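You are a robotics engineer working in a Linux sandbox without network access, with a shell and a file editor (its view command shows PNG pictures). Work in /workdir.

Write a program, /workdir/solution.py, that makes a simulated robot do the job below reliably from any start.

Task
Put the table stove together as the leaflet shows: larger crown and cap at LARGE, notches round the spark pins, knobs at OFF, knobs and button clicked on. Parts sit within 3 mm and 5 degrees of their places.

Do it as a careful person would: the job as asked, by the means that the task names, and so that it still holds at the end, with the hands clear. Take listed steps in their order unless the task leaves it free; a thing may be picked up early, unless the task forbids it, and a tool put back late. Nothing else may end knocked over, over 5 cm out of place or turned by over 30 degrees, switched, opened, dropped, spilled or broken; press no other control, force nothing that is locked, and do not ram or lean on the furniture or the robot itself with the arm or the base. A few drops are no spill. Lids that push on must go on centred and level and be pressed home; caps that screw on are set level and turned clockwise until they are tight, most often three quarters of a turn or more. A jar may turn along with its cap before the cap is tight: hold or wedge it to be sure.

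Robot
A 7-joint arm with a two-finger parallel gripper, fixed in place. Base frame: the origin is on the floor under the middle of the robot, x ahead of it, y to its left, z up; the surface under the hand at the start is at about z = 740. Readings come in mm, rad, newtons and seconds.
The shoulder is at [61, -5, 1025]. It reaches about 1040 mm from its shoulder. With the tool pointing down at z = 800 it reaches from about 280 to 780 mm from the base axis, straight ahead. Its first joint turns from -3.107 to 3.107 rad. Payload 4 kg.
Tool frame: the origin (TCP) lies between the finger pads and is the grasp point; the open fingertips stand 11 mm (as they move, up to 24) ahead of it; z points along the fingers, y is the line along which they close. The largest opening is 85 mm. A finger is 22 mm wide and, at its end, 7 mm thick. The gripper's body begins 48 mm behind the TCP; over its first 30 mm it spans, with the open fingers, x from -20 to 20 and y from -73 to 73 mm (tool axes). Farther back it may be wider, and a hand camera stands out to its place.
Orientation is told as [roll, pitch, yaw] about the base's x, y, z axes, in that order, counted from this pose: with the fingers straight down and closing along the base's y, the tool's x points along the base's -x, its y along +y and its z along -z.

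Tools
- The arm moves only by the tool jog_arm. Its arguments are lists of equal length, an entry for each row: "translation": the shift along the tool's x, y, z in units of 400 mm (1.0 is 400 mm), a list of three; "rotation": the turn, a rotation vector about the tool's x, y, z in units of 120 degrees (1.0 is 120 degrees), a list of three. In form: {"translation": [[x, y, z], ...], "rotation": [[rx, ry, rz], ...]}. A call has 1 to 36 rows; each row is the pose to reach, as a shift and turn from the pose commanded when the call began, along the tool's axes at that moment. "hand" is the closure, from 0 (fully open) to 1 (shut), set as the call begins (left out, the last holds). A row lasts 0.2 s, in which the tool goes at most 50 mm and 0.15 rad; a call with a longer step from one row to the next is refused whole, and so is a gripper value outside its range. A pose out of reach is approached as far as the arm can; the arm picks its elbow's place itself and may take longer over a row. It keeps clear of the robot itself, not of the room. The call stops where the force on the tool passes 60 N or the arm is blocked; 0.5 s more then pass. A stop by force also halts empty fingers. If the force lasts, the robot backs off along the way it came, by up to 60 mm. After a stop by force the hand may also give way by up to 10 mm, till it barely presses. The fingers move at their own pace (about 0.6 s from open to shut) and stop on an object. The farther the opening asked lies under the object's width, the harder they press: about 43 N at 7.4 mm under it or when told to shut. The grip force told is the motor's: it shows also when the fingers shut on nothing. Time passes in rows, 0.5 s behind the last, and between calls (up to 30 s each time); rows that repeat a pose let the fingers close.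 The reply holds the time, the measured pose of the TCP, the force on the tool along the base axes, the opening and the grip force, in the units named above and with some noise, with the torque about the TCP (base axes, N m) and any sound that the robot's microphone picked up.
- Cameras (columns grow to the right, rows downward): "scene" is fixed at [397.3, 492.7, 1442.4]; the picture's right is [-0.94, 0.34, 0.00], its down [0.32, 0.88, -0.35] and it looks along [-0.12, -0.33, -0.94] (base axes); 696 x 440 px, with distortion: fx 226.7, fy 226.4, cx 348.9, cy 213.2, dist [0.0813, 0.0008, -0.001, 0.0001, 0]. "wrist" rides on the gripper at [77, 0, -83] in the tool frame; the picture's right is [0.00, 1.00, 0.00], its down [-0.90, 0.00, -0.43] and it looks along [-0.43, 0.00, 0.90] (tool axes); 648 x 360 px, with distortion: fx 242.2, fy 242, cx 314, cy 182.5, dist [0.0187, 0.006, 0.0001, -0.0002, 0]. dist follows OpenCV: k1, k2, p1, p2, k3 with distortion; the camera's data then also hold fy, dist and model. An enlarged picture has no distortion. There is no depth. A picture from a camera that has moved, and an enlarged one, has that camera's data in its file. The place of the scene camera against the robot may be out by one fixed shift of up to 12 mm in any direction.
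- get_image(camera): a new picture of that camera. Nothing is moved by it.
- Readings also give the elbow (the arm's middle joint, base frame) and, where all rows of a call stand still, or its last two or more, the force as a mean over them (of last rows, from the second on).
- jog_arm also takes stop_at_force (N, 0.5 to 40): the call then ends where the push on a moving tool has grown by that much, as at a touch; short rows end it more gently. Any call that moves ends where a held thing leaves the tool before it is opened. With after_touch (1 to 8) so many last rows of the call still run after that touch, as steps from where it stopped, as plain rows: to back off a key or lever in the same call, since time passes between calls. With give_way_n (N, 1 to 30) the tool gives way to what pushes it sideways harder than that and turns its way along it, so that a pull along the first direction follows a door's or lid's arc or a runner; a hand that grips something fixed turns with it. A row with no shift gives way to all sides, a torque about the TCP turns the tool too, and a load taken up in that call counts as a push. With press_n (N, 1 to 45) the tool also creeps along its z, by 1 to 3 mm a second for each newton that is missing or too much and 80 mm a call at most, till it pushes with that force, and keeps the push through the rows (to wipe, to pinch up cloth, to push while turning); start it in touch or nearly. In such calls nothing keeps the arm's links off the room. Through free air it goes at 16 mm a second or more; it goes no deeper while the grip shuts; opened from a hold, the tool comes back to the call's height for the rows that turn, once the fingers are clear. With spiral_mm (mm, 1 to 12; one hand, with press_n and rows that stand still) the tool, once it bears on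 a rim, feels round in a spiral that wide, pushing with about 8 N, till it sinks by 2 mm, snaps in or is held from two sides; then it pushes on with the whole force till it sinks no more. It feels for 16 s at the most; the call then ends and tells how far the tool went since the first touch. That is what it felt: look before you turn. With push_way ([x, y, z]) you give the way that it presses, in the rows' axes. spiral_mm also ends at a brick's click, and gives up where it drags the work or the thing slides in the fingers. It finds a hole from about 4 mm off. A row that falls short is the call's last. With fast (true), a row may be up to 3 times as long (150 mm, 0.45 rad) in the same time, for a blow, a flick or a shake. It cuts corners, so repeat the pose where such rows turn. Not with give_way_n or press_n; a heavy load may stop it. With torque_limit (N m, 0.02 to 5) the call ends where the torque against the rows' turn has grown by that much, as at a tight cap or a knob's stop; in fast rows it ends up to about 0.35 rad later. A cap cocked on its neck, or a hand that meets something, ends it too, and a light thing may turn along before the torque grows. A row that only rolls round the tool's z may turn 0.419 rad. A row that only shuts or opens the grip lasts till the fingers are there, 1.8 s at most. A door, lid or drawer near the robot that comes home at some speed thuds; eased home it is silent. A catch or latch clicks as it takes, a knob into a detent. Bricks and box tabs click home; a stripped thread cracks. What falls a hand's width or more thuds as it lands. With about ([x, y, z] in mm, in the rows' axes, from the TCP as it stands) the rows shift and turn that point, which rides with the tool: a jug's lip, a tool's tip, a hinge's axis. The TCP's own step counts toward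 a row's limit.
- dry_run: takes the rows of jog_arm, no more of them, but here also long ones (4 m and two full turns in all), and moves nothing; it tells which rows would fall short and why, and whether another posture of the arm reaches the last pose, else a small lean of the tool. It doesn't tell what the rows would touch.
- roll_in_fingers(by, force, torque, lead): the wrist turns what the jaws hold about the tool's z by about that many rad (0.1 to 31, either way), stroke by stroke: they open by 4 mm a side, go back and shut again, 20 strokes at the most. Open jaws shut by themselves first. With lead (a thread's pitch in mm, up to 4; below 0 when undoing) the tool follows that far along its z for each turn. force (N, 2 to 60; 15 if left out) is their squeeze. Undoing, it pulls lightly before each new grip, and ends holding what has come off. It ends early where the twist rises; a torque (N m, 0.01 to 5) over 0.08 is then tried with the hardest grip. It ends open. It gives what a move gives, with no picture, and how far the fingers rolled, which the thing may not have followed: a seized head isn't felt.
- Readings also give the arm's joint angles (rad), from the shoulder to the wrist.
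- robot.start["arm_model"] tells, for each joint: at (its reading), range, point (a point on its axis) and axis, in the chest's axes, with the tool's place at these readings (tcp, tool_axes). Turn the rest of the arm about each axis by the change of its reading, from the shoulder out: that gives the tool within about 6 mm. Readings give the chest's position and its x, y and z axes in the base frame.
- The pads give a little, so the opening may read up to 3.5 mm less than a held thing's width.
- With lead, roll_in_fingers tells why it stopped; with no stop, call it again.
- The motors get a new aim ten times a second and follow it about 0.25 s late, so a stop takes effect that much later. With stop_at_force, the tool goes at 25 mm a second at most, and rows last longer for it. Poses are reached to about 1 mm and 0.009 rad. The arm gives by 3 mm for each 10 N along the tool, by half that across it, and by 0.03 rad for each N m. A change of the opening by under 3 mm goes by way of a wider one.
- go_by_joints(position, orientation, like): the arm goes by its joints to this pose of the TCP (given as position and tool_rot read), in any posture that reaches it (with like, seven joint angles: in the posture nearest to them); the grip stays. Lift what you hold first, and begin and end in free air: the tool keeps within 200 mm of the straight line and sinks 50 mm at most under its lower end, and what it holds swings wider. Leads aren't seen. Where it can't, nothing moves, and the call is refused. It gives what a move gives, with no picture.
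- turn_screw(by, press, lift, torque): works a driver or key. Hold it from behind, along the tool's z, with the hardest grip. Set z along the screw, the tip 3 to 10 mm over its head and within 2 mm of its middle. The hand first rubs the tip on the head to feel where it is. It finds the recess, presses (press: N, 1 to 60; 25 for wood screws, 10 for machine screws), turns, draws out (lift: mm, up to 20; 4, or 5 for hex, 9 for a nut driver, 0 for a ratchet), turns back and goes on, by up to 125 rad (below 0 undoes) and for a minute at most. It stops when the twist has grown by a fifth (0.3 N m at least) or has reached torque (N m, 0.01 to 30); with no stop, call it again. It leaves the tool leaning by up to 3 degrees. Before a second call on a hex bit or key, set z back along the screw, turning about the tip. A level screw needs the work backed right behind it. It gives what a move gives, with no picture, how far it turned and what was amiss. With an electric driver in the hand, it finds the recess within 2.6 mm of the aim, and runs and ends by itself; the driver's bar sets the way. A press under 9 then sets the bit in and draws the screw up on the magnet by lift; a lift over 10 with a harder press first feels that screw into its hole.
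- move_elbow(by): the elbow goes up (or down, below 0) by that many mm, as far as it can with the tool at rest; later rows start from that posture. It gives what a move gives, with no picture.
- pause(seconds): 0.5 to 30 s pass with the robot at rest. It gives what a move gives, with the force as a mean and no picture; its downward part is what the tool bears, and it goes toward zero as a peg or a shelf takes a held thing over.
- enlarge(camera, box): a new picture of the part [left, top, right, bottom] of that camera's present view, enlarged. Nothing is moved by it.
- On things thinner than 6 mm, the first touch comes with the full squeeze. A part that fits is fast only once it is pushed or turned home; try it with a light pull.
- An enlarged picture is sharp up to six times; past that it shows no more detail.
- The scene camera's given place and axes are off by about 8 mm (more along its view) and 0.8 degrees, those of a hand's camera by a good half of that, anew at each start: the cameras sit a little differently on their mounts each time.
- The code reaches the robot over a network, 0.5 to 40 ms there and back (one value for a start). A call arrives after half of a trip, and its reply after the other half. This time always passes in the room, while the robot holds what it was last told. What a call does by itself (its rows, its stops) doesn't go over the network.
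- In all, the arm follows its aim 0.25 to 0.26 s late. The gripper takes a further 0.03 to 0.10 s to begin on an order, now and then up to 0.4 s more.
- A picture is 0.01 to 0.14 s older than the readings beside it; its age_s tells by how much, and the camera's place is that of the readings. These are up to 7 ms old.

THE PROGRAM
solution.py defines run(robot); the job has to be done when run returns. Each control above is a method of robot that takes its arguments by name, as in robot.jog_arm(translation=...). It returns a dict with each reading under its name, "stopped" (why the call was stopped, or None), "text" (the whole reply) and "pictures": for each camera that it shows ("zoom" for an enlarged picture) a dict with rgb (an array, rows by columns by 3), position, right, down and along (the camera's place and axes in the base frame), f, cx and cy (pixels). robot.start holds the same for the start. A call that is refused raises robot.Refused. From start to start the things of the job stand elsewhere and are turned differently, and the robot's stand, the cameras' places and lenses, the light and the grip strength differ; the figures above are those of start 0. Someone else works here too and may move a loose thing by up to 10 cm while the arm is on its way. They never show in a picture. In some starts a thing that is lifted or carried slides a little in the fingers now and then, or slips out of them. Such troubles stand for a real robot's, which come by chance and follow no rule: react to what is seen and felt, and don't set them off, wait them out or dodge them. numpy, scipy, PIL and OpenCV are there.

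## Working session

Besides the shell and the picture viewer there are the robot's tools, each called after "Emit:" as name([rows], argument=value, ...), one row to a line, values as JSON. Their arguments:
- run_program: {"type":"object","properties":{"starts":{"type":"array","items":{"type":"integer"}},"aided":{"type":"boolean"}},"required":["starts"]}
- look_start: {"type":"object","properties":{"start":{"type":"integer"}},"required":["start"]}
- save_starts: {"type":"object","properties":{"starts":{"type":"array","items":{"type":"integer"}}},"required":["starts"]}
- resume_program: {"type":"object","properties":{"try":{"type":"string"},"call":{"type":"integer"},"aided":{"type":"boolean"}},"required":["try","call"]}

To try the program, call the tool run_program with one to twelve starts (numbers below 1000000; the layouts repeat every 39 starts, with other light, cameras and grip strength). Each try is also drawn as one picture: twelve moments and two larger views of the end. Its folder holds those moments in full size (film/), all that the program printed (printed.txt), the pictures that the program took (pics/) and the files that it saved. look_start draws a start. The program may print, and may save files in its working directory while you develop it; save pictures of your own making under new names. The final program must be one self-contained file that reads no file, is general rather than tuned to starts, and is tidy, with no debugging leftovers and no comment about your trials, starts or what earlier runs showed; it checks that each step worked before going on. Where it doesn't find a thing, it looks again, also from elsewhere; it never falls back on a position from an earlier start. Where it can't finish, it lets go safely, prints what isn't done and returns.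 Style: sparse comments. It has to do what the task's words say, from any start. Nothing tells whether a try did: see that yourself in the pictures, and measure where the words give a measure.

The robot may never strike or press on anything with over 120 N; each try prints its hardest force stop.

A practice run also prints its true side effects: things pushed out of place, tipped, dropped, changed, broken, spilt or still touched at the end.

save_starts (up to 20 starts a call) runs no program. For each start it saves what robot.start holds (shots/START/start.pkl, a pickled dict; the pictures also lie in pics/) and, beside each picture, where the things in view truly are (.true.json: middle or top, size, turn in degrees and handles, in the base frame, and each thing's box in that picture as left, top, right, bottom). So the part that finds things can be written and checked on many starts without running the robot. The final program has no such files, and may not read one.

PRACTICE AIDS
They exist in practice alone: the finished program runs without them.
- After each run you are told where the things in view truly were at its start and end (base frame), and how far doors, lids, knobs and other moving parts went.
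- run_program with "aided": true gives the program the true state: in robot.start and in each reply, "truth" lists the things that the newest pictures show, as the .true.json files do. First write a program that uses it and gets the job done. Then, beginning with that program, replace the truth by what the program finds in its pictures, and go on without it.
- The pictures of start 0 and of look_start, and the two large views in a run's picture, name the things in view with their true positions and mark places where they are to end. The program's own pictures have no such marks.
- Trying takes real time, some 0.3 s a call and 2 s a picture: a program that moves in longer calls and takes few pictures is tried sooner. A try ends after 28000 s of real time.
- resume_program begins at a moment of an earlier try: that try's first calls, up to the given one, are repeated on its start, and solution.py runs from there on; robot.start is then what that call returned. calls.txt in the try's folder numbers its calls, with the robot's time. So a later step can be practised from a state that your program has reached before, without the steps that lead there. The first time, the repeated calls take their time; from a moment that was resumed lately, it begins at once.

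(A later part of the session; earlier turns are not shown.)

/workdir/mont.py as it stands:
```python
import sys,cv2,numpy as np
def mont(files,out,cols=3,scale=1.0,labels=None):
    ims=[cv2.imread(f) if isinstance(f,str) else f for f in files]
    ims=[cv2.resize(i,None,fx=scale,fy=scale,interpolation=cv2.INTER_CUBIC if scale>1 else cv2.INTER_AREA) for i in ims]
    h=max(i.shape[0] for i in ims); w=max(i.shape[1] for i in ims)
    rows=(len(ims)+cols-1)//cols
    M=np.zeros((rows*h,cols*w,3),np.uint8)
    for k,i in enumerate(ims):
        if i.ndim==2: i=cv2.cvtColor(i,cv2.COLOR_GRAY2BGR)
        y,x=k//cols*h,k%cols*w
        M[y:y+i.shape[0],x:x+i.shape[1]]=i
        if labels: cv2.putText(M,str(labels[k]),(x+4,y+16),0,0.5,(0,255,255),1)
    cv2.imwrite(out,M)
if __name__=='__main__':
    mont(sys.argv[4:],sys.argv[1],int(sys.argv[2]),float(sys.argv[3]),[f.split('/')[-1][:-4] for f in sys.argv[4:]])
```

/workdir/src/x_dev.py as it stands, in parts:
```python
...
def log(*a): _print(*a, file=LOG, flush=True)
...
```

```bash
cd /workdir; for s in 1 2 3 4 6 22; do echo "== $s"; grep -B3 ">>>" runs/020_start$s/log.txt | grep -v "^  *[0-9]* jog" | cut -c1-190 | grep -v "^--" | tail -24; done
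```

```text
== 1
>>> no small cap was found
>>> no small cap was found
>>> the knob bezel is not between the fingers
== 2
101 pick<fill small crown score 0.56 sight 1.00 swell -0.3 [-0.4 -0.1 -0.7 -0.3  1.3 -0. ] [ 590.4 -236.   743.8] lean 1.5 TRUE d=[ 0.6  0.1 -0.2] yaw -1 tilt 0
>>> the small crown has moved
107 pick<fill small crown score 0.48 sight 1.00 swell -0.3 [-0.   0.1  0.   0.2  0.1 -0. ] [ 589.8 -235.9  743.9] lean 0.3 TRUE d=[23.9 55.1 -0.1] yaw 1 tilt 0
>>> the small crown has moved
== 3
>>> the drip pan is not between the fingers
59 pick<fill drip pan score 0.67 sight 1.00 swell 0.1 [-0.  -0.   0.  -1.1  0.7 -0. ] [388.1 464.1 744.2] lean 0.8 TRUE d=[0.2 0.1 0.2] yaw 0 tilt 0
>>> the drip pan has moved
100 pick<fill large crown score 0.67 sight 1.00 swell -0.0 [-0.1 -0.2 -0.1 -0.4  0.3 -0. ] [722.8 277.1 740.1] lean 0.6 TRUE d=[0.7 0.  0.1] yaw 0 tilt 0
>>> the large crown has moved
127 slide_fit<pick small crown score 0.91 sight 0.84 swell 0.1 [-0.  -0.  -0.  -0.   0.1  0. ] [ 577.1 -289.3  744. ] lean 0.4 TRUE d=[ 0.2 -0.3 -0. ] yaw -0 tilt 0
>>> the arm was stopped on its way: stopped in row 7: the held thing left the tool; the commanded pose is now the measured one
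149 pick<fill small crown score 0.67 sight 1.00 swell -0.0 [ 0.1 -0.1 -0.3 -0.2 -0.3 -0. ] [ 549.6 -344.5  743.6] lean 0.5 TRUE d=[ 0.6 -0.5 -0.4] yaw -1 tilt 0
>>> the small crown has moved
175 pick<fill large cap score 0.64 sight 1.00 swell 0.1 [-0.3 -0.1  0.1 -0.7  3.   0. ] [477.1 258.  743.4] lean 3.4 TRUE d=[ 0.4  0.1 -1. ] yaw 0 tilt 0
>>> the large cap has moved
== 4
230 pick<fill knob score 0.50 sight 1.00 swell 0.1 [-0. -0. -0. -0.  0. -0.] [292.1 378.4 743.2] lean 0.1 TRUE d=[-33.9 -31.6  -1.3] yaw 0 tilt 0
>>> the knob has moved
== 6
66 pick<fill drip pan score 0.67 sight 1.00 swell 0.1 [-0.  -0.   0.1  0.2  0.8  0. ] [672.5 -20.4 744.5] lean 0.9 TRUE d=[0.5 0.5 0.5] yaw 0 tilt 0
>>> the drip pan has moved
>>> the drip pan is not between the fingers
>>> the knob bezel is not between the fingers
== 22
>>> no knob was found
>>> no knob was found
>>> no knob was found
```

```bash
cd /workdir; for s in 1 2 3 4 6 22; do echo "== $s"; grep "^slide" runs/020_start$s/log.txt | sed 's/  */ /g' | cut -c7-100 | tr '\n' ';'; echo; done
```

```text
== 1
drip pan [ 0.3 0.2 0.3 0.2 -0.5 0. ] 4.9;drip pan [ 0.5 -1.1 -0.5 0.6 0.5 0. ] 5.0;large crown [ 0.1 0.1 -0.1 -0. 0. -0. ] 57.6;small crown [ 0.1 -0. -0.1 -0. 0. -0. ] 48.3;large cap [-0. -0.1 -0.1 0.1 0. -0. ] 59.1;small cap [-0.6 0.2 -0.2 -0.3 -1.8 0. ] 51.6;pan support [-0.1 0.1 -0.1 0. -0.1 -0. ] 48.0;pan support [ 0.1 -0. 0. -0.1 -0.1 -0.1] 48.0;knob bezel [-0. -0. 0. -0.1 -0. -0. ] 40.8;knob bezel [-0.1 0.1 -0.1 -0.1 0.2 0. ] 40.7;knob [-0.2 -0. -0.3 0.3 -0. 0.4] 8.6;knob [-0.3 -0.1 -0.6 -0.1 -0.2 0.2] 8.6;spark button [-0.6 -0. -0.8 0.1 0.2 0. ] 17.0;
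== 2
drip pan [-0.8 -0.3 -0.4 0.3 0.4 -0. ] 4.9;drip pan [ 0.5 -0.9 -0.4 -0.1 0. 0. ] 4.5;large crown [ 0. -0. -0. -0.1 0. -0. ] 57.4;small crown [ 0. -0. -0. -0. -0.1 -0. ] 49.7;large cap [-0.1 -0.1 -0.1 -0. -0.1 0. ] 59.6;small cap [-0.7 0.7 -0.6 -0.9 -1.3 -0. ] 51.8;pan support [-0. 0.1 -0.1 0.1 -0.1 0. ] 47.9;pan support [ 0.2 -0.1 0.1 -0.1 -0.2 0. ] 47.9;knob bezel [-0.1 -0.1 -0.2 -0.2 0.2 0. ] 40.6;knob bezel [ 0. -0.1 0.1 -0.1 -0.1 -0. ] 40.9;knob [-0.2 0. -0.4 0.1 0.1 -0.3] 8.9;knob [-0.2 -0. -0.2 -0.1 -0. 0.1] 8.7;spark button [-0.9 0.1 -1.1 -0.2 2. 0. ] 17.5;
== 3
drip pan [-1.1 1. -0.5 0.4 -0.4 -0. ] 3.6;drip pan [-0. 0.3 -1. 1.1 -0.4 0. ] 5.4;large crown [ 0.1 0. -0.1 0. -0.1 3. ] 57.1;small crown [-0.1 0. 0.1 0. -0. 0. ] 49.6;large cap [-0. -0. -0. 0.1 0.1 0. ] 60.0;small cap [-0.1 0.6 -0.5 -1.3 1. 0. ] 51.2;pan support [ 0.3 0.2 -0.2 0.2 -0.2 0. ] 47.9;pan support [-0.6 0.5 -1.1 0.5 0.8 0.2] 47.9;knob bezel [ 0.1 0. 0.2 -0.1 -0.2 -0. ] 40.8;knob bezel [ 0. -0.1 0.1 -0.1 -0. -0. ] 40.8;knob [-0.1 0. -0.2 -0. 0.1 0. ] 8.9;knob [ 0.2 -0.1 -2.5 -0.3 -0.8 0.3] 8.6;spark button [-0.4 0.1 0.2 -0.2 7.9 0. ] 17.4;
== 4
drip pan [-0.2 0.1 -0.6 0.8 0.4 -0. ] 5.0;drip pan [-0.5 0.4 -0.1 0.4 0.9 -0. ] 4.5;large crown [-0. -0. 0.1 -0. -0.1 -0. ] 57.6;small crown [ 0. -0. -0. 0. -0. 0.] 48.3;large cap [-0. -0. 0. 0. 0. 0.] 59.8;small cap [ 0.1 0.4 0. -1.4 0.3 -0. ] 52.2;pan support [-0. 0.1 -0. 0. -0. 0. ] 47.7;pan support [ 0.1 -0.1 0.1 -0.1 -0.2 0. ] 48.2;knob bezel [ 0. 0.1 0.1 0.1 0.1 -0. ] 40.7;knob bezel [ 0. 0.1 -0.1 -0. -0. 0. ] 40.8;knob [-0.3 0. -0.6 0.1 -0.1 0.2] 8.6;knob [-0.3 0. -0.4 -0. -0.1 0.1] 8.7;spark button [-0.8 0.5 -0.9 -0.1 4.9 -0. ] 17.4;
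== 6
drip pan [ 0.2 0.1 -0.9 0.5 -1. 0. ] 4.7;drip pan [ 0. -0.1 -0.7 0.2 0.1 0. ] 3.5;large crown [-0. 0. -0. 0. 0. 0.] 57.5;small crown [-0. -0.1 -0. -0.1 -0. 0. ] 49.5;large cap [-0. -0. -0. 0.1 -0. -0. ] 59.2;small cap [-1.3 0.2 -0.8 0.9 -2.7 0. ] 51.2;pan support [ 0.2 0. -0.1 -0. -0.3 -0. ] 48.0;pan support [ 0. -0. 0.1 -0. -0.1 0. ] 47.8;knob bezel [ 0. -0.1 -0.2 -0.1 -0. 0. ] 40.6;knob bezel [-0. 0. 0. 0.1 -0.2 0. ] 39.9;knob [-0. -0. -0.1 -0. -0.1 -0.2] 8.9;knob [-0.1 0. -0.2 0.2 0. 0.4] 9.0;spark button [-0.1 0. -0. 0.1 1. 0. ] 18.0;
== 22
drip pan [ 0.9 0.1 0.6 0.5 -1. -0. ] 3.6;drip pan [ 0.1 -0.7 -0.3 0.3 -0.1 -0. ] 3.8;large crown [-0. -0. -0. -0. 0. 0.] 57.4;large crown [ 0. 0. -0. 0. -0. -0.] 57.6;small crown [ 0.1 0. -0.1 0. -0. 0. ] 49.6;large cap [ 0.1 -0. -0.1 -0.2 0.3 -0. ] 58.7;small cap [-1.1 0.1 -0.7 0. -1.9 -0. ] 51.2;pan support [0. 0.1 0. 0.1 0. 0. ] 47.9;pan support [ 0.1 -0.1 0. 0. -0. -0. ] 48.0;knob bezel [ 0. -0.2 -0.3 -0.2 -0. 0. ] 41.0;knob bezel [-0. 0. 0. 0. -0. 0.] 40.5;knob [-0.2 0. -0.3 0.1 0. 0. ] 8.6;
```

```bash
cd /workdir; f(){ awk -v a=$2 -v b=$3 '{n=$1+0} (n>=a && n<=b) {p=1} n>b {p=0} p' runs/020_start$1/log.txt | sed 's/  */ /g; s/the commanded pose.*//' | cut -c1-175; }; f 3 42 62; echo; f 3 95 101; echo; f 3 120 150;  echo; f 3 168 176
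```

```text
42 recognise<examine drip pan score 1.00 sight 1.00 swell 0.0 [ 0. 0. -0. 0.1 0.2 0. ] [361.2 450. 744.1] lean 0.7 TRUE d=[ 0.3 -0. 0.1] yaw 0 tilt 0
 43 jog {'translation': 4, 'hand': 0.8} [326.6 399.2 907.2] [ 1.03 0.44 0.07 1.79 -0.04 0.74 0.04] [ 0.1 0.1 -0.1] 17.0 0.1 
 44 jog {'translation': 15} [324.4 405.2 823.9] [ 0.83 0.6 -0.24 1.89 0.31 0.5 1.15] [0.5 1.1 0. ] 17.0 0.0 
45 pick<fill drip pan score 0.85 sight 1.00 swell -0.0 [ 0. -0.1 0.1 -0.4 -0.8 -0. ] [361.2 450. 744.2] lean 0.2 TRUE d=[ 0.2 -0. 0.2] yaw 0 tilt 0
 46 jog {'translation': 2} [324.1 406. 819.9] [ 0.85 0.61 -0.22 1.89 0.33 0.49 1.13] [0.9 0.5 0.1] 17.0 0.1 
 47 jog {'translation': 10, 'stop_at_force': 4} [323.9 407. 774.7] [ 0.89 0.7 -0.16 1.91 0.37 0.37 1.09] [0.5 0.2 0.1] 17.0 0.1 
 48 jog {'translation': 4, 'hand': 1.0} [323.4 407. 774.7] [ 0.9 0.7 -0.16 1.92 0.37 0.36 1.08] [-0.5 0.7 0.5] 0.1 18.5 
>>> the drip pan is not between the fingers
 49 jog {'translation': 4, 'hand': 0.8} [323.4 407. 774.7] [ 0.9 0.7 -0.16 1.92 0.37 0.36 1.08] [ 1. 0.1 -0.5] 16.8 0.0 
 50 jog {'translation': 4} [323.4 407.4 819.9] [ 0.85 0.61 -0.22 1.89 0.34 0.49 1.12] [-0.1 0.1 0.3] 16.8 0.0 
 51 jog {'translation': 15} [325.3 399.6 906.8] [ 1.03 0.44 0.07 1.8 -0.05 0.74 0.05] [-0.1 0.3 0.2] 16.8 0.0 
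54 recognise<examine drip pan score 0.97 sight 1.00 swell 0.0 [ 0. -0. 0. -0.2 0. -0.4] [388. 464.2 744.2] lean 0.4 TRUE d=[-0. 0.2 0.2] yaw 0 tilt 0
 55 jog {'translation': 2} [351. 414.2 904.7] [ 1. 0.49 0.07 1.71 -0.05 0.77 0.05] [ 0. 0. -0.4] 16.8 0.2 
56 recognise<examine drip pan score 0.94 sight 1.00 swell 0.1 [-0. -0. -0. 0.6 0. -0.6] [388.1 464.1 744.1] lean 1.2 TRUE d=[ 0.1 -0. 0.1] yaw -0 tilt 0
 57 jog {'translation': 4, 'hand': 0.8} [351. 414.3 904.6] [ 1. 0.49 0.07 1.71 -0.05 0.77 0.05] [-0.3 0.9 0.1] 16.8 0.1 
 58 jog {'translation': 6} [334.3 482.8 824.8] [ 1.23 0.79 0.13 1.45 0.12 0.89 -0.02] [ 0.2 0.5 -0.8] 16.8 0.1 
59 pick<fill drip pan score 0.67 sight 1.00 swell 0.1 [-0. -0. 0. -1.1 0.7 -0. ] [388.1 464.1 744.2] lean 0.8 TRUE d=[0.2 0.1 0.2] yaw 0 tilt 0
>>> the drip pan has moved
 60 jog {'translation': 4} [334.6 483.3 869.6] [ 1.22 0.72 0.12 1.41 0.12 0.99 -0.01] [-0.4 0.5 0.3] 16.8 0.1 
 61 jog {'translation': 4} [352.7 415.2 907. ] [ 1. 0.49 0.07 1.7 -0.05 0.77 0.05] [0. 0.9 0.9] 16.8 0.1 
62 recognise<examine drip pan score 0.95 sight 1.00 swell 0.1 [ 0. 0. -0. 0. 0.1 -0.1] [387.9 464.2 743.9] lean 1.2 TRUE d=[-0. 0.1 -0.1] yaw -0 tilt 0

95 fill<work drip pan score 0.63 sight 0.89 swell -0.1 [-1.1 -0.7 0.4 -0.1 -0. 0. ] [ 476.9 -132.2 795.1] lean 0.1 TRUE d=[-0.1 -0.2 0.1] yaw -0 tilt 0
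 96 jog {'translation': 13} [666.5 251.6 874. ] [ 0.52 0.85 0.28 1.13 -0.25 1.02 0.15] [ 0.4 1. -0.5] 16.9 0.1 
97 recognise<examine large crown score 1.00 sight 1.00 swell -0.0 [ 0.3 -0.4 0.2 -1.6 -1.3 -0. ] [722.8 276.9 740.2] lean 0.3 TRUE d=[ 0.8 -0.1 0.2] yaw 0 tilt 0
 98 jog {'translation': 4, 'hand': 0.1941176470588235} [666.4 251.5 874.1] [ 0.52 0.85 0.28 1.13 -0.25 1.02 0.15] [-0.9 0.1 -0.1] 68.8 0.1 
 99 jog {'translation': 6} [720.9 274.7 818. ] [ 0.42 1.08 0.15 0.81 -0.22 1.12 0.49] [0.7 0.1 0.2] 68.8 0.0 
100 pick<fill large crown score 0.67 sight 1.00 swell -0.0 [-0.1 -0.2 -0.1 -0.4 0.3 -0. ] [722.8 277.1 740.1] lean 0.6 TRUE d=[0.7 0. 0.1] yaw 0 tilt 0
>>> the large crown has moved
 101 jog {'translation': 3} [719.9 275.4 864.4] [ 0.43 1.04 0.19 0.75 -0.24 1.22 0.49] [ 0.1 -0.6 -0.7] 68.8 0.1 

120 recognise<examine small crown score 1.00 sight 1.00 swell -0.0 [-0.2 0.1 0.4 0.4 0.6 0. ] [ 577.8 -289. 744. ] lean 0.3 TRUE d=[0.7 0. 0. ] yaw -0 tilt 0
 121 jog {'translation': 4, 'hand': 0.28823529411764703} [ 524. -258.6 872.7] [-0.18 0.63 0.52 1.67 -0.44 0.79 0.36] [-0.6 0.5 0.4] 60.6 0.0 
 122 jog {'translation': 5} [ 577. -289.3 826.3] [-0.27 0.9 0.49 1.25 -0.44 1.09 0.1 ] [-0.3 0.4 0.2] 60.6 0.1 
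123 pick<fill small crown score 0.99 sight 1.00 swell 0.0 [-0.1 -0.1 -0. -0.1 0.2 0. ] [ 577.7 -289. 744. ] lean 0.1 TRUE d=[ 0.7 -0. -0. ] yaw -0 tilt 0
 124 jog {'translation': 2} [ 578.4 -289. 821.1] [-0.27 0.91 0.49 1.25 -0.44 1.08 0.1 ] [ 0.6 0.8 -1.3] 60.6 0.2 
 125 jog {'translation': 10, 'stop_at_force': 4} [ 576.9 -289.4 775.2] [-0.28 0.97 0.46 1.28 -0.46 0.99 0.12] [-0.4 0.8 0.3] 60.6 0.0 
 126 jog {'translation': 4, 'hand': 1.0} [ 577. -289.1 776.3] [-0.27 0.97 0.47 1.29 -0.46 0.99 0.11] [-0.3 0.7 0.2] 49.7 22.4 
127 pick<fill small crown score 0.92 sight 0.84 swell 0.1 [-0.8 -0.1 0.2 -0.5 0.2 0.2] [ 577.2 -289.3 744. ] lean 0.3 TRUE d=[ 0.2 -0.3 0. ] yaw -0 tilt 0
127 slide_fit<pick small crown score 0.91 sight 0.84 swell 0.1 [-0. -0. -0. -0. 0.1 0. ] [ 577.1 -289.3 744. ] lean 0.4 TRUE d=[ 0.2 -0.3 -0. ] yaw -0 tilt 0
 128 jog {'translation': 3} [ 577.7 -289.3 804.8] [-0.27 0.93 0.48 1.26 -0.44 1.04 0.1 ] [-0.1 0.3 -0.5] 49.7 23.0 
 129 jog {'translation': 19} [ 563.6 -266.8 882.5] [-0.27 0.77 0.42 1.3 -0.32 1.13 0.42] [ 0.1 -0.1 -0.4] 0.0 18.8 stopped in row 7: the held thing left the tool; the commande
>>> the arm was stopped on its way: stopped in row 7: the held thing left the tool; 
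 130 jog {'translation': 4, 'hand': 0.28823529411764703} [ 563.5 -267.6 882.6] [-0.27 0.77 0.42 1.29 -0.32 1.13 0.42] [-0.3 0.3 -0.1] 60.7 0.0 
 131 jog {'translation': 4} [ 562.1 -266.5 928.4] [-0.27 0.72 0.43 1.23 -0.29 1.24 0.4 ] [-0.6 -0.3 -0.1] 60.7 0.0 
 132 jog {'translation': 6} [ 534.2 -405. 995.6] [-0.46 0.7 0.52 1.09 -0.37 1.27 0.22] [ 0.3 -0.3 -0.5] 60.7 0.1 
134 recognise<examine small crown score 0.98 sight 1.00 swell -0.0 [-0. -0.3 0.7 -0.4 -0.1 0.5] [ 549.8 -344.7 743.8] lean 0.1 TRUE d=[ 0.8 -0.7 -0.2] yaw -1 tilt 0
 135 jog {'translation': 9} [ 297.7 -365.1 994.8] [-0.44 0.27 0.7 1.79 -0.22 0.98 0.22] [-0.9 0.7 0. ] 60.7 0.1 
 137 jog {'translation': 12} [333.1 -19.9 998.5] [ 0.14 0.14 0.25 1.89 -0.03 1.33 0.05] [0.1 0. 0. ] 60.7 0.0 
 139 jog {'translation': 12} [313.2 332.6 996.3] [ 0.76 0.21 -0.19 1.81 0.04 0.95 -0.04] [-0.1 -0.3 0.6] 60.7 0.1 
 141 jog {'translation': 9} [548.4 360.3 994.9] [ 0.6 0.63 -0.07 1.15 0.04 1.19 -0.03] [ 0.8 -0.3 -0.3] 60.7 0.1 
 143 jog {'translation': 18} [ 504. -158.5 912.4] [-0.35 0.43 0.08 1.78 -0.2 0.8 0.78] [ 0.3 -0.4 0.1] 60.7 0.0 
 144 jog {'translation': 8} [ 488.5 -351.8 872.5] [-0.69 0.66 0.11 1.51 -0.25 0.87 1.02] [ 0.2 0.1 -0.1] 60.7 0.0 
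145 recognise<examine small crown score 0.98 sight 1.00 swell -0.0 [-0.2 0.1 0.4 0.4 0.9 -0. ] [ 549.5 -344.5 743.9] lean 0.1 TRUE d=[ 0.5 -0.5 -0.1] yaw -1 tilt 0
 146 jog {'translation': 4, 'hand': 0.28823529411764703} [ 488.5 -351.5 872.5] [-0.69 0.66 0.11 1.51 -0.25 0.87 1.02] [-0.1 -0.8 -0.1] 60.7 0.1 
 147 jog {'translation': 22} [ 528.5 -346.3 881.4] [-0.25 0.85 0.73 1.26 -0.52 1.2 -0.95] [ 0.1 -0.5 -0.1] 60.7 0.0 
 148 jog {'translation': 13} [ 550.3 -343.9 825.6] [-0.21 1.01 0.88 1.23 -0.77 1.24 -1.83] [-0.3 -0.2 -0.1] 60.7 0.0 
149 pick<fill small crown score 0.67 sight 1.00 swell -0.0 [ 0.1 -0.1 -0.3 -0.2 -0.3 -0. ] [ 549.6 -344.5 743.6] lean 0.5 TRUE d=[ 0.6 -0.5 -0.4] yaw -1 tilt 0
>>> the small crown has moved
 150 jog {'translation': 4} [ 550.4 -343.7 871.9] [-0.21 0.96 0.9 1.18 -0.73 1.32 -1.86] [0.6 0.5 0. ] 60.7 0.0 

 168 jog {'translation': 4, 'hand': 0.28823529411764703} [ 477.1 -131.4 833.9] [-0.11 0.58 0.29 1.85 -0.25 0.74 0.17] [ 0.9 -0.1 -0.5] 60.6 0.0 
 169 jog {'translation': 3} [ 477. -132.3 879.3] [-0.09 0.5 0.32 1.8 -0.21 0.86 0.13] [0.1 0.3 0.5] 60.6 0.0 
170 fill<work small crown score 0.96 sight 1.00 swell 0.1 [-0.9 0.3 -0. 0.1 0.1 0. ] [ 478.8 -131.7 802.9] lean 0.1 TRUE d=[ 0.7 0.3 -0.1] yaw -0 tilt 0
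 171 jog {'translation': 12} [425.5 224.5 877.5] [ 0.55 0.4 0.01 2. -0. 0.58 0.01] [-0.1 0.1 -0.6] 60.6 0.2 
172 recognise<examine large cap score 0.89 sight 1.00 swell 0.0 [-0.1 0. -0.1 0.4 0.7 -0.1] [477.4 258.1 743.3] lean 0.5 TRUE d=[ 0.4 0.1 -1.1] yaw 0 tilt 0
 173 jog {'translation': 4, 'hand': 0.15999999999999992} [426.3 225.3 877.8] [ 0.55 0.4 0.01 2. -0.01 0.58 0.01] [ 0.3 -0.4 0.8] 72.3 0.1 
 174 jog {'translation': 12} [477.2 261. 815.6] [ 0.39 0.72 -0.26 1.65 0.23 0.81 0.97] [-0.7 0.2 0.2] 72.3 0.1 
175 pick<fill large cap score 0.64 sight 1.00 swell 0.1 [-0.3 -0.1 0.1 -0.7 3. 0. ] [477.1 258. 743.4] lean 3.4 TRUE d=[ 0.4 0.1 -1. ] yaw 0 tilt 0
>>> the large cap has moved
 176 jog {'translation': 3} [477.2 259.4 861.6] [ 0.37 0.65 -0.28 1.61 0.21 0.91 0.99] [ 0. -0.2 0.2] 72.3 0.0 
```

```bash
cd /workdir/runs/020_start3; python3 ../../mont.py /workdir/v/m1.png 3 0.9 f0059_pick.jpg f0100_pick.jpg f0149_pick.jpg f0175_pick.jpg ../020_start2/f0101_pick.jpg ../020_start6/f0066_pick.jpg
```

```text
(no output)
```

View /workdir/v/m1.png

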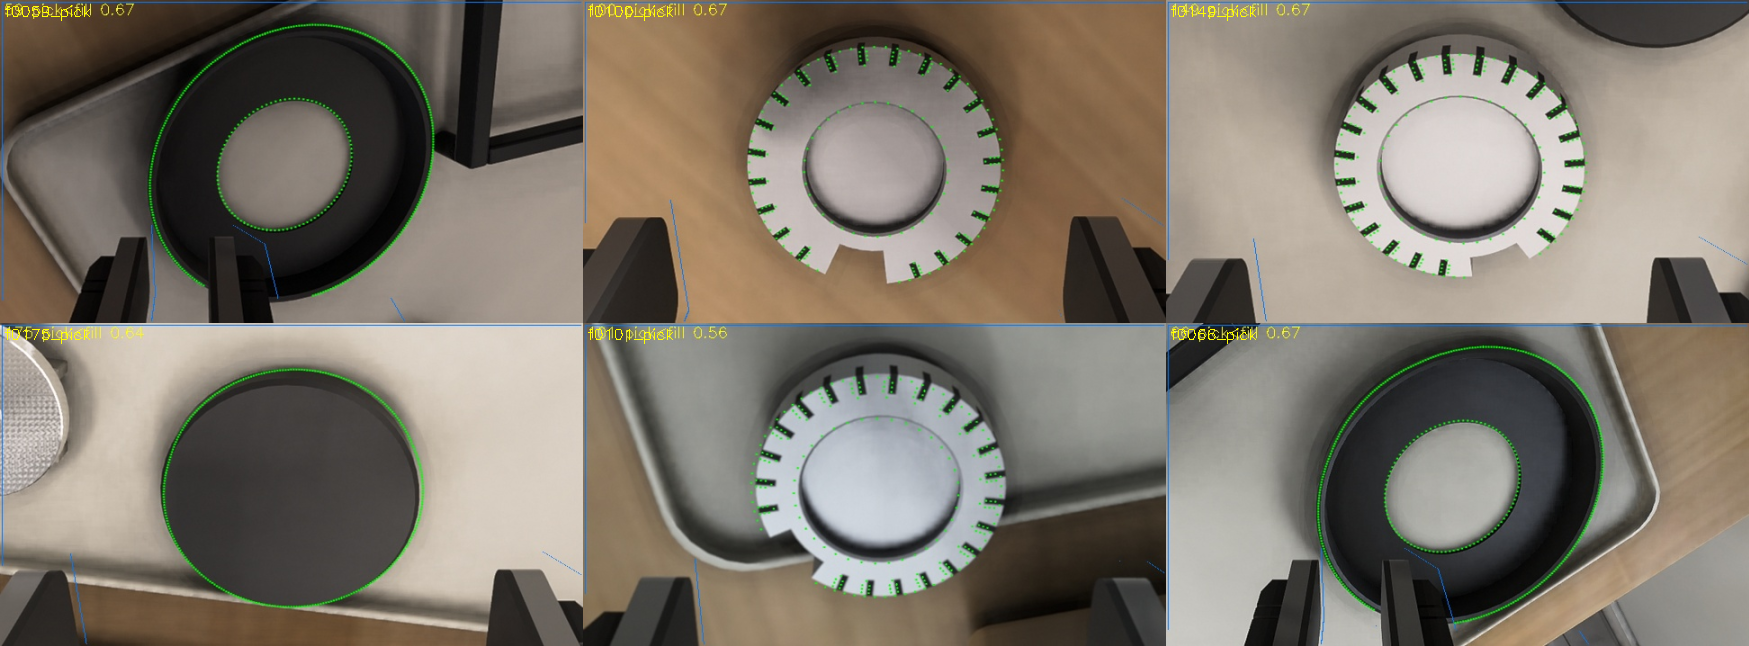

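```bash
cd /workdir; cat > lg.sh <<'E'
#!/bin/bash
# lg.sh rundir from to
awk -v a=$2 -v b=$3 '/^ *[0-9]/{n=$1+0; p=(n>=a && n<=b)} p' runs/$1/log.txt | sed -E 's/  +/ /g; s/the commanded pose.*//; s/\{.translation.: //; s/(\]) \[[^]]*\] (\[)/\1 \2/' | cut -c1-${4:-170}
E
chmod +x lg.sh; grep -n -B8 "bezel is not" runs/020_start1/log.txt runs/020_start6/log.txt | sed -E 's/  +/ /g; s/runs.020_//; s/log.txt//' | cut -c1-200; grep "small cap" runs/020_start1/log.txt | sed -E 's/  +/ /g' | cut -c1-170 | head -12; grep " knob score" runs/020_start22/log.txt | sed -E 's/  +/ /g' | cut -c1-170 | head -30
```

```text
start1/-276- 271 jog {'translation': 11} [361.7 325.6 875. ] [ 0.21 0.61 -0.89 1.93 0.73 0.76 -0.68] [0. 0.1 0.1] 60.5 0.1 
start1/-277-272 recognise<examine knob bezel score 0.88 sight 1.00 swell 0.0 [-0.1 0.2 0.5 2.2 1.2 -0. ] [405.4 371.4 752.6] lean 5.7 TRUE d=[0.5 1.2 2. ] yaw -0 tilt 0
start1/-278- 273 jog {'translation': 4, 'hand': 0.38235294117647056} [361.8 325.5 875. ] [ 0.21 0.61 -0.89 1.93 0.73 0.76 -0.68] [ 0.8 -0.3 0.3] 52.4 0.0 
start1/-279- 274 jog {'translation': 5} [405. 368.1 825.6] [ 0.23 0.92 -0.94 1.61 0.75 0.98 -0.33] [ 0.4 0.1 -0.1] 52.4 0.0 
start1/-280-275 pick<fill knob bezel score 0.82 sight 1.00 swell 0.0 [ 0.1 -0.2 -0.6 -3.5 -3.3 0. ] [405.5 371.2 752. ] lean 1.5 TRUE d=[0.5 1.1 1.4] yaw 0 tilt 0
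start1/-281- 276 jog {'translation': 2} [404.4 370.7 820.8] [ 0.33 0.91 -0.88 1.58 0.78 1.04 -0.39] [0.8 1. 0. ] 52.4 0.1 
start1/-282- 277 jog {'translation': 9, 'stop_at_force': 4} [406.5 371.9 776. ] [ 0.36 0.98 -0.83 1.6 0.85 0.96 -0.44] [-0.1 -0.1 0.5] 52.4 0.1 
start1/-283- 278 jog {'translation': 4, 'hand': 1.0} [406.4 373.7 779.7] [ 0.35 0.97 -0.83 1.6 0.85 0.96 -0.43] [-0.8 0.4 6.9] 0.0 33.5 
start1/:284:>>> the knob bezel is not between the fingers
--
start6/-265- 226 jog {'translation': 7} [515.7 123.2 876.6] [ 0.26 0.47 -0.01 1.86 0.02 0.64 -0.01] [-0.3 -0.2 0.5] 52.8 0.1 
start6/-266-227 recognise<examine knob bezel score 0.86 sight 1.00 swell 0.0 [-0. 0. 0. 0.5 -0.1 -0. ] [576.2 138.1 750.4] lean 0.8 TRUE d=[ 0.2 0. -0.2] yaw 0 tilt 0
start6/-267- 228 jog {'translation': 4, 'hand': 0.38235294117647056} [515.6 123.3 876.7] [ 0.26 0.47 -0.01 1.86 0.02 0.64 -0.01] [-0.6 -0.8 -0.2] 52.8 0.1 
start6/-268- 229 jog {'translation': 6} [577.2 137. 823.7] [ 0.3 0.76 0.09 1.5 -0.1 0.89 -0.34] [ 0.5 -0.1 -0.6] 52.8 0.1 
start6/-269-230 pick<fill knob bezel score 0.91 sight 1.00 swell 0.0 [-0. 0. 0.7 -1. -0.2 0. ] [576.2 138.1 751.1] lean 0.5 TRUE d=[0.2 0.1 0.5] yaw -0 tilt 0
start6/-270- 231 jog {'translation': 2} [576.6 137.4 820.7] [ 0.32 0.76 0.1 1.5 -0.09 0.89 -0.36] [ 0.7 0.3 -0.7] 52.8 0.1 
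start6/-271- 232 jog {'translation': 10, 'stop_at_force': 4} [575.6 138.3 776.2] [ 0.31 0.83 0.1 1.52 -0.1 0.79 -0.35] [0.3 0.3 0. ] 52.8 0.1 
start6/-272- 233 jog {'translation': 4, 'hand': 1.0} [577.3 137.1 779.5] [ 0.31 0.83 0.1 1.52 -0.1 0.79 -0.35] [ 0.1 -1.4 6.2] 0.0 13.0 
start6/:273:>>> the knob bezel is not between the fingers
23 recognise<examine small cap score 0.54 sight 1.00 swell 0.1 [ 0.1 -0.1 0.3 0.7 0.3 0.4] [ 491.1 -193.8 743.7] lean 4.8 TRUE d=[ 1.3 -0.2 -0.7] yaw 0 tilt 0
29 recognise<examine small cap score 0.53 sight 1.00 swell 0.2 [-0.3 -0.4 0.9 0.7 0.5 0.3] [ 490.2 -194.8 745.2] lean 4.5 TRUE d=[ 0. -1.2 0.8] yaw 0 tilt 0
137 recognise<examine small cap score 0.53 sight 1.00 swell 0.2 [ 0.3 -0.3 0.7 1.3 0.4 -0.6] [ 491. -193.7 744. ] lean 4.9 TRUE d=[ 1.2 -0.1 -0.4] yaw -0 tilt 0
140 recognise<examine small cap score 0.51 sight 1.00 swell 0.1 [-0.2 -0.2 0.6 0.4 0. -0.8] [ 490.6 -194.5 744.6] lean 4.4 TRUE d=[ 0.4 -0.8 0.2] yaw 0 tilt 0
150 recognise<examine small cap score 0.52 sight 1.00 swell 0.3 [ 0.5 -0.5 0.9 1.9 -0.2 0.6] [ 491.4 -193.5 743.8] lean 4.4 TRUE d=[ 1.6 0.1 -0.6] yaw 0 tilt 0
153 recognise<examine small cap score 0.52 sight 0.84 swell -0.0 [ 0. 0. -0.1 0. -0.1 0.4] [ 491.2 -193. 742.5] lean 1.6 TRUE d=[ 1.2 0.9 -1.9] yaw -0 tilt 0
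164 recognise<examine small cap score 0.55 sight 1.00 swell 0.1 [ 0.1 -0.1 0.3 0.1 0. -0. ] [ 490.8 -193.5 743.7] lean 4.2 TRUE d=[ 1. 0.2 -0.7] yaw 0 tilt 0
167 recognise<examine small cap score 0.52 sight 1.00 swell 0.3 [-0.4 -0.4 0.8 1.9 0.1 -0.5] [ 490.3 -194.2 744.3] lean 3.7 TRUE d=[ 0.3 -0.6 -0.1] yaw -0 tilt 0
>>> no small cap was found
179 recognise<examine small cap score 0.51 sight 1.00 swell 0.1 [ 0.2 -0.2 0.4 0.6 -0.1 -0.4] [ 490.8 -193.3 743.7] lean 4.5 TRUE d=[ 1. 0.3 -0.7] yaw -0 tilt 0
182 recognise<examine small cap score 0.50 sight 1.00 swell 0.1 [-0.2 -0.2 0.5 0.7 -1.1 0. ] [ 490.6 -194.3 744.1] lean 3.9 TRUE d=[ 0.4 -0.7 -0.3] yaw 0 tilt 0
192 recognise<examine small cap score 0.50 sight 1.00 swell 0.2 [ 0.4 -0.4 0.9 1. -0.8 0.1] [ 491.3 -193.6 744.3] lean 4.3 TRUE d=[ 1.4 -0. -0.1] yaw 0 tilt 0
33 recognise<examine knob score 0.87 sight 1.00 swell 0.1 [-0. -0.1 -0.6 -0.1 -0. -1. ] [-24.3 668.5 743.7] lean 0.4 TRUE d=[-1.3 0.4 0.2] yaw 1 tilt 0
239 recognise<examine knob score 0.92 sight 1.00 swell 0.1 [-0. 0. -0.2 0.1 0.1 -0.4] [-24. 668.5 743.5] lean 0.3 TRUE d=[-1. 0.5 0. ] yaw 1 tilt 0
242 pick<fill knob score 0.89 sight 1.00 swell -0.2 [-0.1 0. 0.5 0.1 0.3 0.3] [-24. 668.4 744. ] lean 0.3 TRUE d=[-1. 0.4 0.5] yaw 1 tilt 0
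246 pick<fill knob score 0.90 sight 0.52 swell 0.3 [ 0.4 0.7 0. -0.1 0.8 0. ] [-25.2 668.1 744.3] lean 0.7 TRUE d=[-0.2 0.3 -0.2] yaw -0 tilt 0
246 slide_fit<pick knob score 0.90 sight 0.52 swell 0.3 [ 0.1 0. 0.1 -0. 0.3 -0.1] [-25.2 668.1 744.4] lean 1.0 TRUE d=[-0.2 0.3 -0.1] yaw -0 tilt 0
249 slide_fit<has_slid knob score 0.98 sight 0.50 swell 0.3 [-0.2 0. -0.3 0.1 0. 0. ] [141.3 485.9 832.2] lean 0.4 TRUE d=[-0.6 -0.1 -0.3] yaw -1 tilt 1
256 fill<work knob score 0.67 sight 1.00 swell 0.1 [-0.1 -0.4 -0.6 -0.1 0.1 -0.2] [143.2 487.4 799.1] lean 0.1 TRUE d=[-0.8 0.4 -1.4] yaw -1 tilt 0
284 recognise<examine knob score 0.73 sight 1.00 swell -0.0 [ 0.7 0.8 -2.1 0.7 -1. 2.1] [347.3 101.4 741.2] lean 0.3 TRUE d=[0.4 0.4 1.7] yaw -1 tilt 0
294 recognise<examine knob score 0.55 sight 1.00 swell 0.3 [-0.7 -0. 1.9 0.3 2. -0.1] [348.2 100.8 745.5] lean 0.8 TRUE d=[ 1.1 -0.1 6. ] yaw -1 tilt 0
296 recognise<examine knob score 0.54 sight 1.00 swell 0.3 [-0.4 -0.2 0.9 -0.8 1.7 -0.7] [347.6 101.1 746.1] lean 0.7 TRUE d=[0.6 0.3 6.5] yaw -0 tilt 0
323 recognise<examine knob score 0.76 sight 1.00 swell 0.1 [ 0.5 0.7 -1.7 0.7 -0.7 1.1] [346.7 101.6 740.4] lean 0.3 TRUE d=[-0.2 0.6 0.9] yaw -1 tilt 0
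335 recognise<examine knob score 0.53 sight 1.00 swell 0.3 [-0.5 -0. 1.6 0.7 1. 1.7] [347.5 101. 745.6] lean 0.8 TRUE d=[0.5 0.2 6.1] yaw -1 tilt 0
363 recognise<examine knob score 0.73 sight 1.00 swell -0.0 [ 0.7 0.9 -2.3 0.9 -1. 2.6] [347. 101.6 741.1] lean 0.2 TRUE d=[0.1 0.6 1.6] yaw -1 tilt 0
```

```bash
cd /workdir/runs; python3 ../mont.py /workdir/v/m1.png 3 0.9 020_start1/f0023_recognise.jpg 020_start1/f0137_recognise.jpg 020_start1/f0275_pick.jpg 020_start22/f0284_recognise.jpg 020_start22/f0294_recognise.jpg 020_start6/f0230_pick.jpg; grep -h -A3 "pick<fill knob bezel" 020_start*/log.txt | grep -E "stop_at|pick" | sed -E 's/  +/ /g' | cut -c1-150 | head -50
```

```text
275 pick<fill knob bezel score 0.82 sight 1.00 swell 0.0 [ 0.1 -0.2 -0.6 -3.5 -3.3 0. ] [405.5 371.2 752. ] lean 1.5 TRUE d=[0.5 1.1 1.4] yaw 0 tilt 0
 277 jog {'translation': 9, 'stop_at_force': 4} [406.5 371.9 776. ] [ 0.36 0.98 -0.83 1.6 0.85 0.96 -0.44] [-0.1 -0.1 0.5] 52.4 0.1 
285 pick<fill knob bezel score 0.72 sight 1.00 swell 0.0 [-0.4 0.4 -2.2 1.5 1.5 -0. ] [405.6 371.5 750.9] lean 0.7 TRUE d=[0.6 0.5 0.3] yaw 0 tilt 0
 287 jog {'translation': 10, 'stop_at_force': 4} [405.4 372.4 774.4] [ 0.43 0.92 -0.68 1.61 0.71 0.87 -0.51] [-0.1 -0.2 -0.8] 52.7 0.1 
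289 pick<fill knob bezel score 0.85 sight 0.82 swell 0.0 [-0.3 -0.6 -0. 0.4 -0.2 0. ] [404.9 372.3 750.9] lean 0.5 TRUE d=[-0.1 1.2 -0.7] yaw -0 tilt 
289 slide_fit<pick knob bezel score 0.84 sight 0.82 swell 0.0 [ 0. 0. 0. 0. -0. 0.] [404.9 372.3 751. ] lean 0.6 TRUE d=[-0.1 1.3 -0.6] yaw -0 tilt 0
305 pick<fill knob bezel score 0.76 sight 1.00 swell 0.0 [ 0.4 0.7 -1.8 5.5 -2.7 0. ] [ 405.6 -209.6 751.5] lean 0.7 TRUE d=[0.6 0.4 0.9] yaw -0 tilt 
 307 jog {'translation': 10, 'stop_at_force': 4} [ 404.4 -210.7 774.7] [-0.79 0.68 -0.34 1.98 0.42 0.55 -0.71] [0.4 0. 0.1] 52.4 0.1 
309 pick<fill knob bezel score 0.86 sight 0.81 swell 0.0 [-1.8 -1.7 0. 0. -0.5 0. ] [ 404.8 -210.2 751.7] lean 0.6 TRUE d=[0.8 0.8 0.1] yaw -0 tilt 0
309 slide_fit<pick knob bezel score 0.85 sight 0.81 swell 0.0 [-0.1 0.1 -0.1 0.1 0.1 -0. ] [ 404.7 -210.1 751.5] lean 0.5 TRUE d=[ 0.7 0.9 -0.1] yaw -
205 pick<fill knob bezel score 0.71 sight 1.00 swell 0.0 [-0. 0.2 -2.1 1.8 2.8 -0. ] [405. 320.3 750.8] lean 0.5 TRUE d=[-0.1 0.3 0.2] yaw -0 tilt 0
 207 jog {'translation': 10, 'stop_at_force': 4} [405.3 319.9 775. ] [ 0.72 0.74 -0.04 1.76 0.04 0.65 0.09] [ 0.2 0.5 -0.2] 52.5 0.0 
209 pick<fill knob bezel score 0.76 sight 0.81 swell 0.0 [ 0.7 -0.4 -0.2 0.3 -0.1 0. ] [405.2 320.1 750.6] lean 0.2 TRUE d=[0.2 0.1 0. ] yaw -0 tilt 0
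209 slide_fit<pick knob bezel score 0.76 sight 0.81 swell 0.0 [ 0. 0. 0.1 0.1 -0. 0. ] [405.2 320.1 750.7] lean 0.3 TRUE d=[0.2 0.1 0.1] yaw -0 tilt 0
225 pick<fill knob bezel score 0.79 sight 1.00 swell 0.0 [-0. 0.4 -2.6 0.8 0.1 0. ] [ 405.1 -259.8 751.1] lean 0.6 TRUE d=[0. 0.2 0.5] yaw -0 tilt 0
 227 jog {'translation': 10, 'stop_at_force': 4} [ 405.3 -259.2 774.1] [-0.39 0.71 0.38 1.91 -0.43 0.61 0.17] [ 0.9 -0.1 -0.1] 52.2 0.1 
229 pick<fill knob bezel score 0.71 sight 0.81 swell 0.0 [ 0.6 -0.2 -0.3 -0.2 -0.5 -0. ] [ 405.3 -259.5 750.8] lean 0.5 TRUE d=[ 0.3 -0.5 -0.8] yaw -0
229 slide_fit<pick knob bezel score 0.73 sight 0.81 swell 0.0 [-0. 0.1 -0.1 0.1 -0. 0. ] [ 405.2 -259.4 750.7] lean 0.5 TRUE d=[ 0.2 -0.4 -0.9] yaw -0
206 pick<fill knob bezel score 0.82 sight 1.00 swell 0.0 [-0.1 -0.1 -0.5 -1.4 0.2 -0. ] [ 23.9 619.1 751.3] lean 1.1 TRUE d=[-1.1 0. 0.7] yaw -0 tilt 
 208 jog {'translation': 9, 'stop_at_force': 4} [ 23.7 619. 775.2] [ 1.75 1.01 0.27 1.13 -0.26 1.03 0.28] [ 0.1 -0.1 -0.4] 52.4 0.1 
210 pick<fill knob bezel score 0.73 sight 0.83 swell 0.0 [-0.2 0. -0.4 0.6 -0.1 0. ] [ 23. 618.6 751. ] lean 0.6 TRUE d=[-1. -0.4 -0.6] yaw -0 tilt 0
210 slide_fit<pick knob bezel score 0.73 sight 0.83 swell 0.0 [ 0. -0.1 -0.2 -0.1 -0.1 -0. ] [ 23. 618.5 750.9] lean 0.5 TRUE d=[-1. -0.5 -0.7] yaw -0
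224 pick<fill knob bezel score 0.79 sight 1.00 swell 0.0 [-0.1 0.4 -1.9 3.4 2.4 -0. ] [434.5 209.2 751.2] lean 1.0 TRUE d=[-0.5 0.2 0.6] yaw 0 tilt 0
 226 jog {'translation': 9, 'stop_at_force': 4} [434. 209.1 774.9] [ 0.94 0.75 0.64 1.93 -0.68 0.69 -0.06] [0.3 0.2 0.2] 52.8 0.3 
228 pick<fill knob bezel score 0.91 sight 0.81 swell 0.0 [ 1.1 -0.6 -0.5 -0.2 -0.2 0. ] [434.7 209.2 750.8] lean 0.2 TRUE d=[-0.3 0.2 -0.8] yaw -0 til
228 slide_fit<pick knob bezel score 0.89 sight 0.81 swell 0.0 [-0.1 0. -0.2 -0. 0.1 0. ] [434.6 209.2 750.6] lean 0.2 TRUE d=[-0.4 0.2 -1. ] yaw -0 ti
254 pick<fill knob bezel score 0.83 sight 1.00 swell 0.0 [-0. 0.2 -1.1 0.8 0.3 -0. ] [405.2 270.5 752.1] lean 1.6 TRUE d=[0.2 0.4 1.5] yaw -0 tilt 0
 256 jog {'translation': 9, 'stop_at_force': 4} [405.2 270.3 775.8] [ 0.61 0.69 -0.07 1.88 0.08 0.57 0.14] [0.3 0.6 0.4] 52.8 0.0 
258 pick<fill knob bezel score 0.88 sight 0.83 swell 0.0 [-0.4 0.1 -0.5 0.4 -0.6 0. ] [405. 270.1 751.3] lean 0.9 TRUE d=[-0. 0.1 -0.3] yaw 0 tilt 0
258 slide_fit<pick knob bezel score 0.85 sight 0.83 swell 0.0 [-0.2 -0.2 -0.4 -0.2 0.2 0. ] [404.8 269.9 750.9] lean 0.6 TRUE d=[-0.2 -0.1 -0.7] yaw 0
273 pick<fill knob bezel score 0.89 sight 1.00 swell 0.0 [ 0.3 0. -1.3 0.9 -3. -0. ] [ 405.6 -310. 750.8] lean 0.4 TRUE d=[0.5 0.1 0.2] yaw 0 tilt 0
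 275 jog {'translation': 10, 'stop_at_force': 4} [ 406. -310.9 773.8] [-0.54 0.74 0.3 1.79 -0.34 0.66 0.16] [-0.1 0. -0.3] 52.7 0.0 
277 pick<fill knob bezel score 0.79 sight 0.82 swell 0.0 [-0.1 0.8 0.1 0.1 -0. -0. ] [ 405.5 -309.5 750.6] lean 0.3 TRUE d=[ 0.5 0.5 -1. ] yaw 0 tilt 
277 slide_fit<pick knob bezel score 0.78 sight 0.82 swell 0.0 [ 0. -0. 0. 0. -0.1 0. ] [ 405.5 -309.5 750.6] lean 0.4 TRUE d=[ 0.5 0.5 -1. ] yaw -0 ti
191 pick<fill knob bezel score 0.80 sight 1.00 swell 0.0 [-0.1 -0.1 -0.6 -1. 1.6 -0. ] [354.2 370.6 750.5] lean 0.5 TRUE d=[-0.8 0.6 -0.1] yaw -0 tilt
 193 jog {'translation': 9, 'stop_at_force': 4} [354.9 369.5 774.9] [ 0.76 0.75 -0.21 1.75 0.23 0.65 -0.22] [0.2 0.4 0.9] 52.1 0.1 
195 pick<fill knob bezel score 0.84 sight 0.81 swell 0.0 [ 1.6 -0.5 0.1 -0. -0. -0. ] [354.7 370.3 750.5] lean 0.2 TRUE d=[-0.3 0.3 -1.1] yaw 0 tilt 0
195 slide_fit<pick knob bezel score 0.83 sight 0.81 swell 0.0 [ 0.2 0.2 0.3 0.2 -0.2 0. ] [354.9 370.5 750.9] lean 0.2 TRUE d=[-0.1 0.5 -0.7] yaw -0 t
212 pick<fill knob bezel score 0.86 sight 1.00 swell 0.0 [ 0.1 -0.2 -2.2 -0.6 0.3 -0. ] [ 354.5 -210. 750.9] lean 0.5 TRUE d=[-0.5 0. 0.3] yaw 0 tilt 
 214 jog {'translation': 10, 'stop_at_force': 4} [ 353.6 -210.1 774.7] [-0.37 0.61 0.35 2.15 -0.46 0.45 -1.01] [-0.4 -0.1 -0.6] 53.0 0.0 
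216 pick<fill knob bezel score 0.94 sight 0.81 swell 0.0 [-0.9 0.3 -0.1 0.2 -0.1 -0. ] [ 353.4 -209. 750.7] lean 0.2 TRUE d=[-0.6 0. -0.9] yaw 0 tilt 
216 slide_fit<pick knob bezel score 0.94 sight 0.81 swell 0.0 [ 0. 0. -0. 0. -0. 0.] [ 353.4 -209. 750.7] lean 0.3 TRUE d=[-0.6 0. -0.9] yaw 0 tilt 0
212 pick<fill knob bezel score 0.90 sight 1.00 swell 0.0 [ 0. -0.2 -0.4 -3.1 -2.1 -0. ] [165.3 547. 751.6] lean 0.6 TRUE d=[-0.7 -0. 1. ] yaw 0 tilt 0
 214 jog {'translation': 10, 'stop_at_force': 4} [164.7 546.3 775.6] [ 1.2 0.91 -0.33 1.42 0.34 0.88 0.12] [-0.7 -0.2 0.3] 52.5 0.1 
216 pick<fill knob bezel score 0.87 sight 0.80 swell 0.0 [-0.5 -0. -0.5 0.4 0.2 0. ] [164.6 547. 751.3] lean 0.5 TRUE d=[-0.4 -0. -0.3] yaw -0 tilt 0
216 slide_fit<pick knob bezel score 0.87 sight 0.80 swell 0.0 [ 0. -0.2 -0.2 -0.2 -0.1 -0. ] [164.6 546.8 751.1] lean 0.3 TRUE d=[-0.4 -0.2 -0.5] yaw 
230 pick<fill knob bezel score 0.91 sight 1.00 swell 0.0 [-0. 0. 0.7 -1. -0.2 0. ] [576.2 138.1 751.1] lean 0.5 TRUE d=[0.2 0.1 0.5] yaw -0 tilt 0
 232 jog {'translation': 10, 'stop_at_force': 4} [575.6 138.3 776.2] [ 0.31 0.83 0.1 1.52 -0.1 0.79 -0.35] [0.3 0.3 0. ] 52.8 0.1 
240 pick<fill knob bezel score 0.89 sight 1.00 swell 0.0 [-0.1 -0. 0.6 -1. 0.7 0. ] [577.2 141.6 751. ] lean 0.3 TRUE d=[0.1 0.7 0.4] yaw -0 tilt 0
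 242 jog {'translation': 9, 'stop_at_force': 4} [577.6 141.4 774.7] [ 0.35 0.84 0.14 1.52 -0.14 0.79 -0.5 ] [-0.9 1. 0. ] 52.9 0.1 
```

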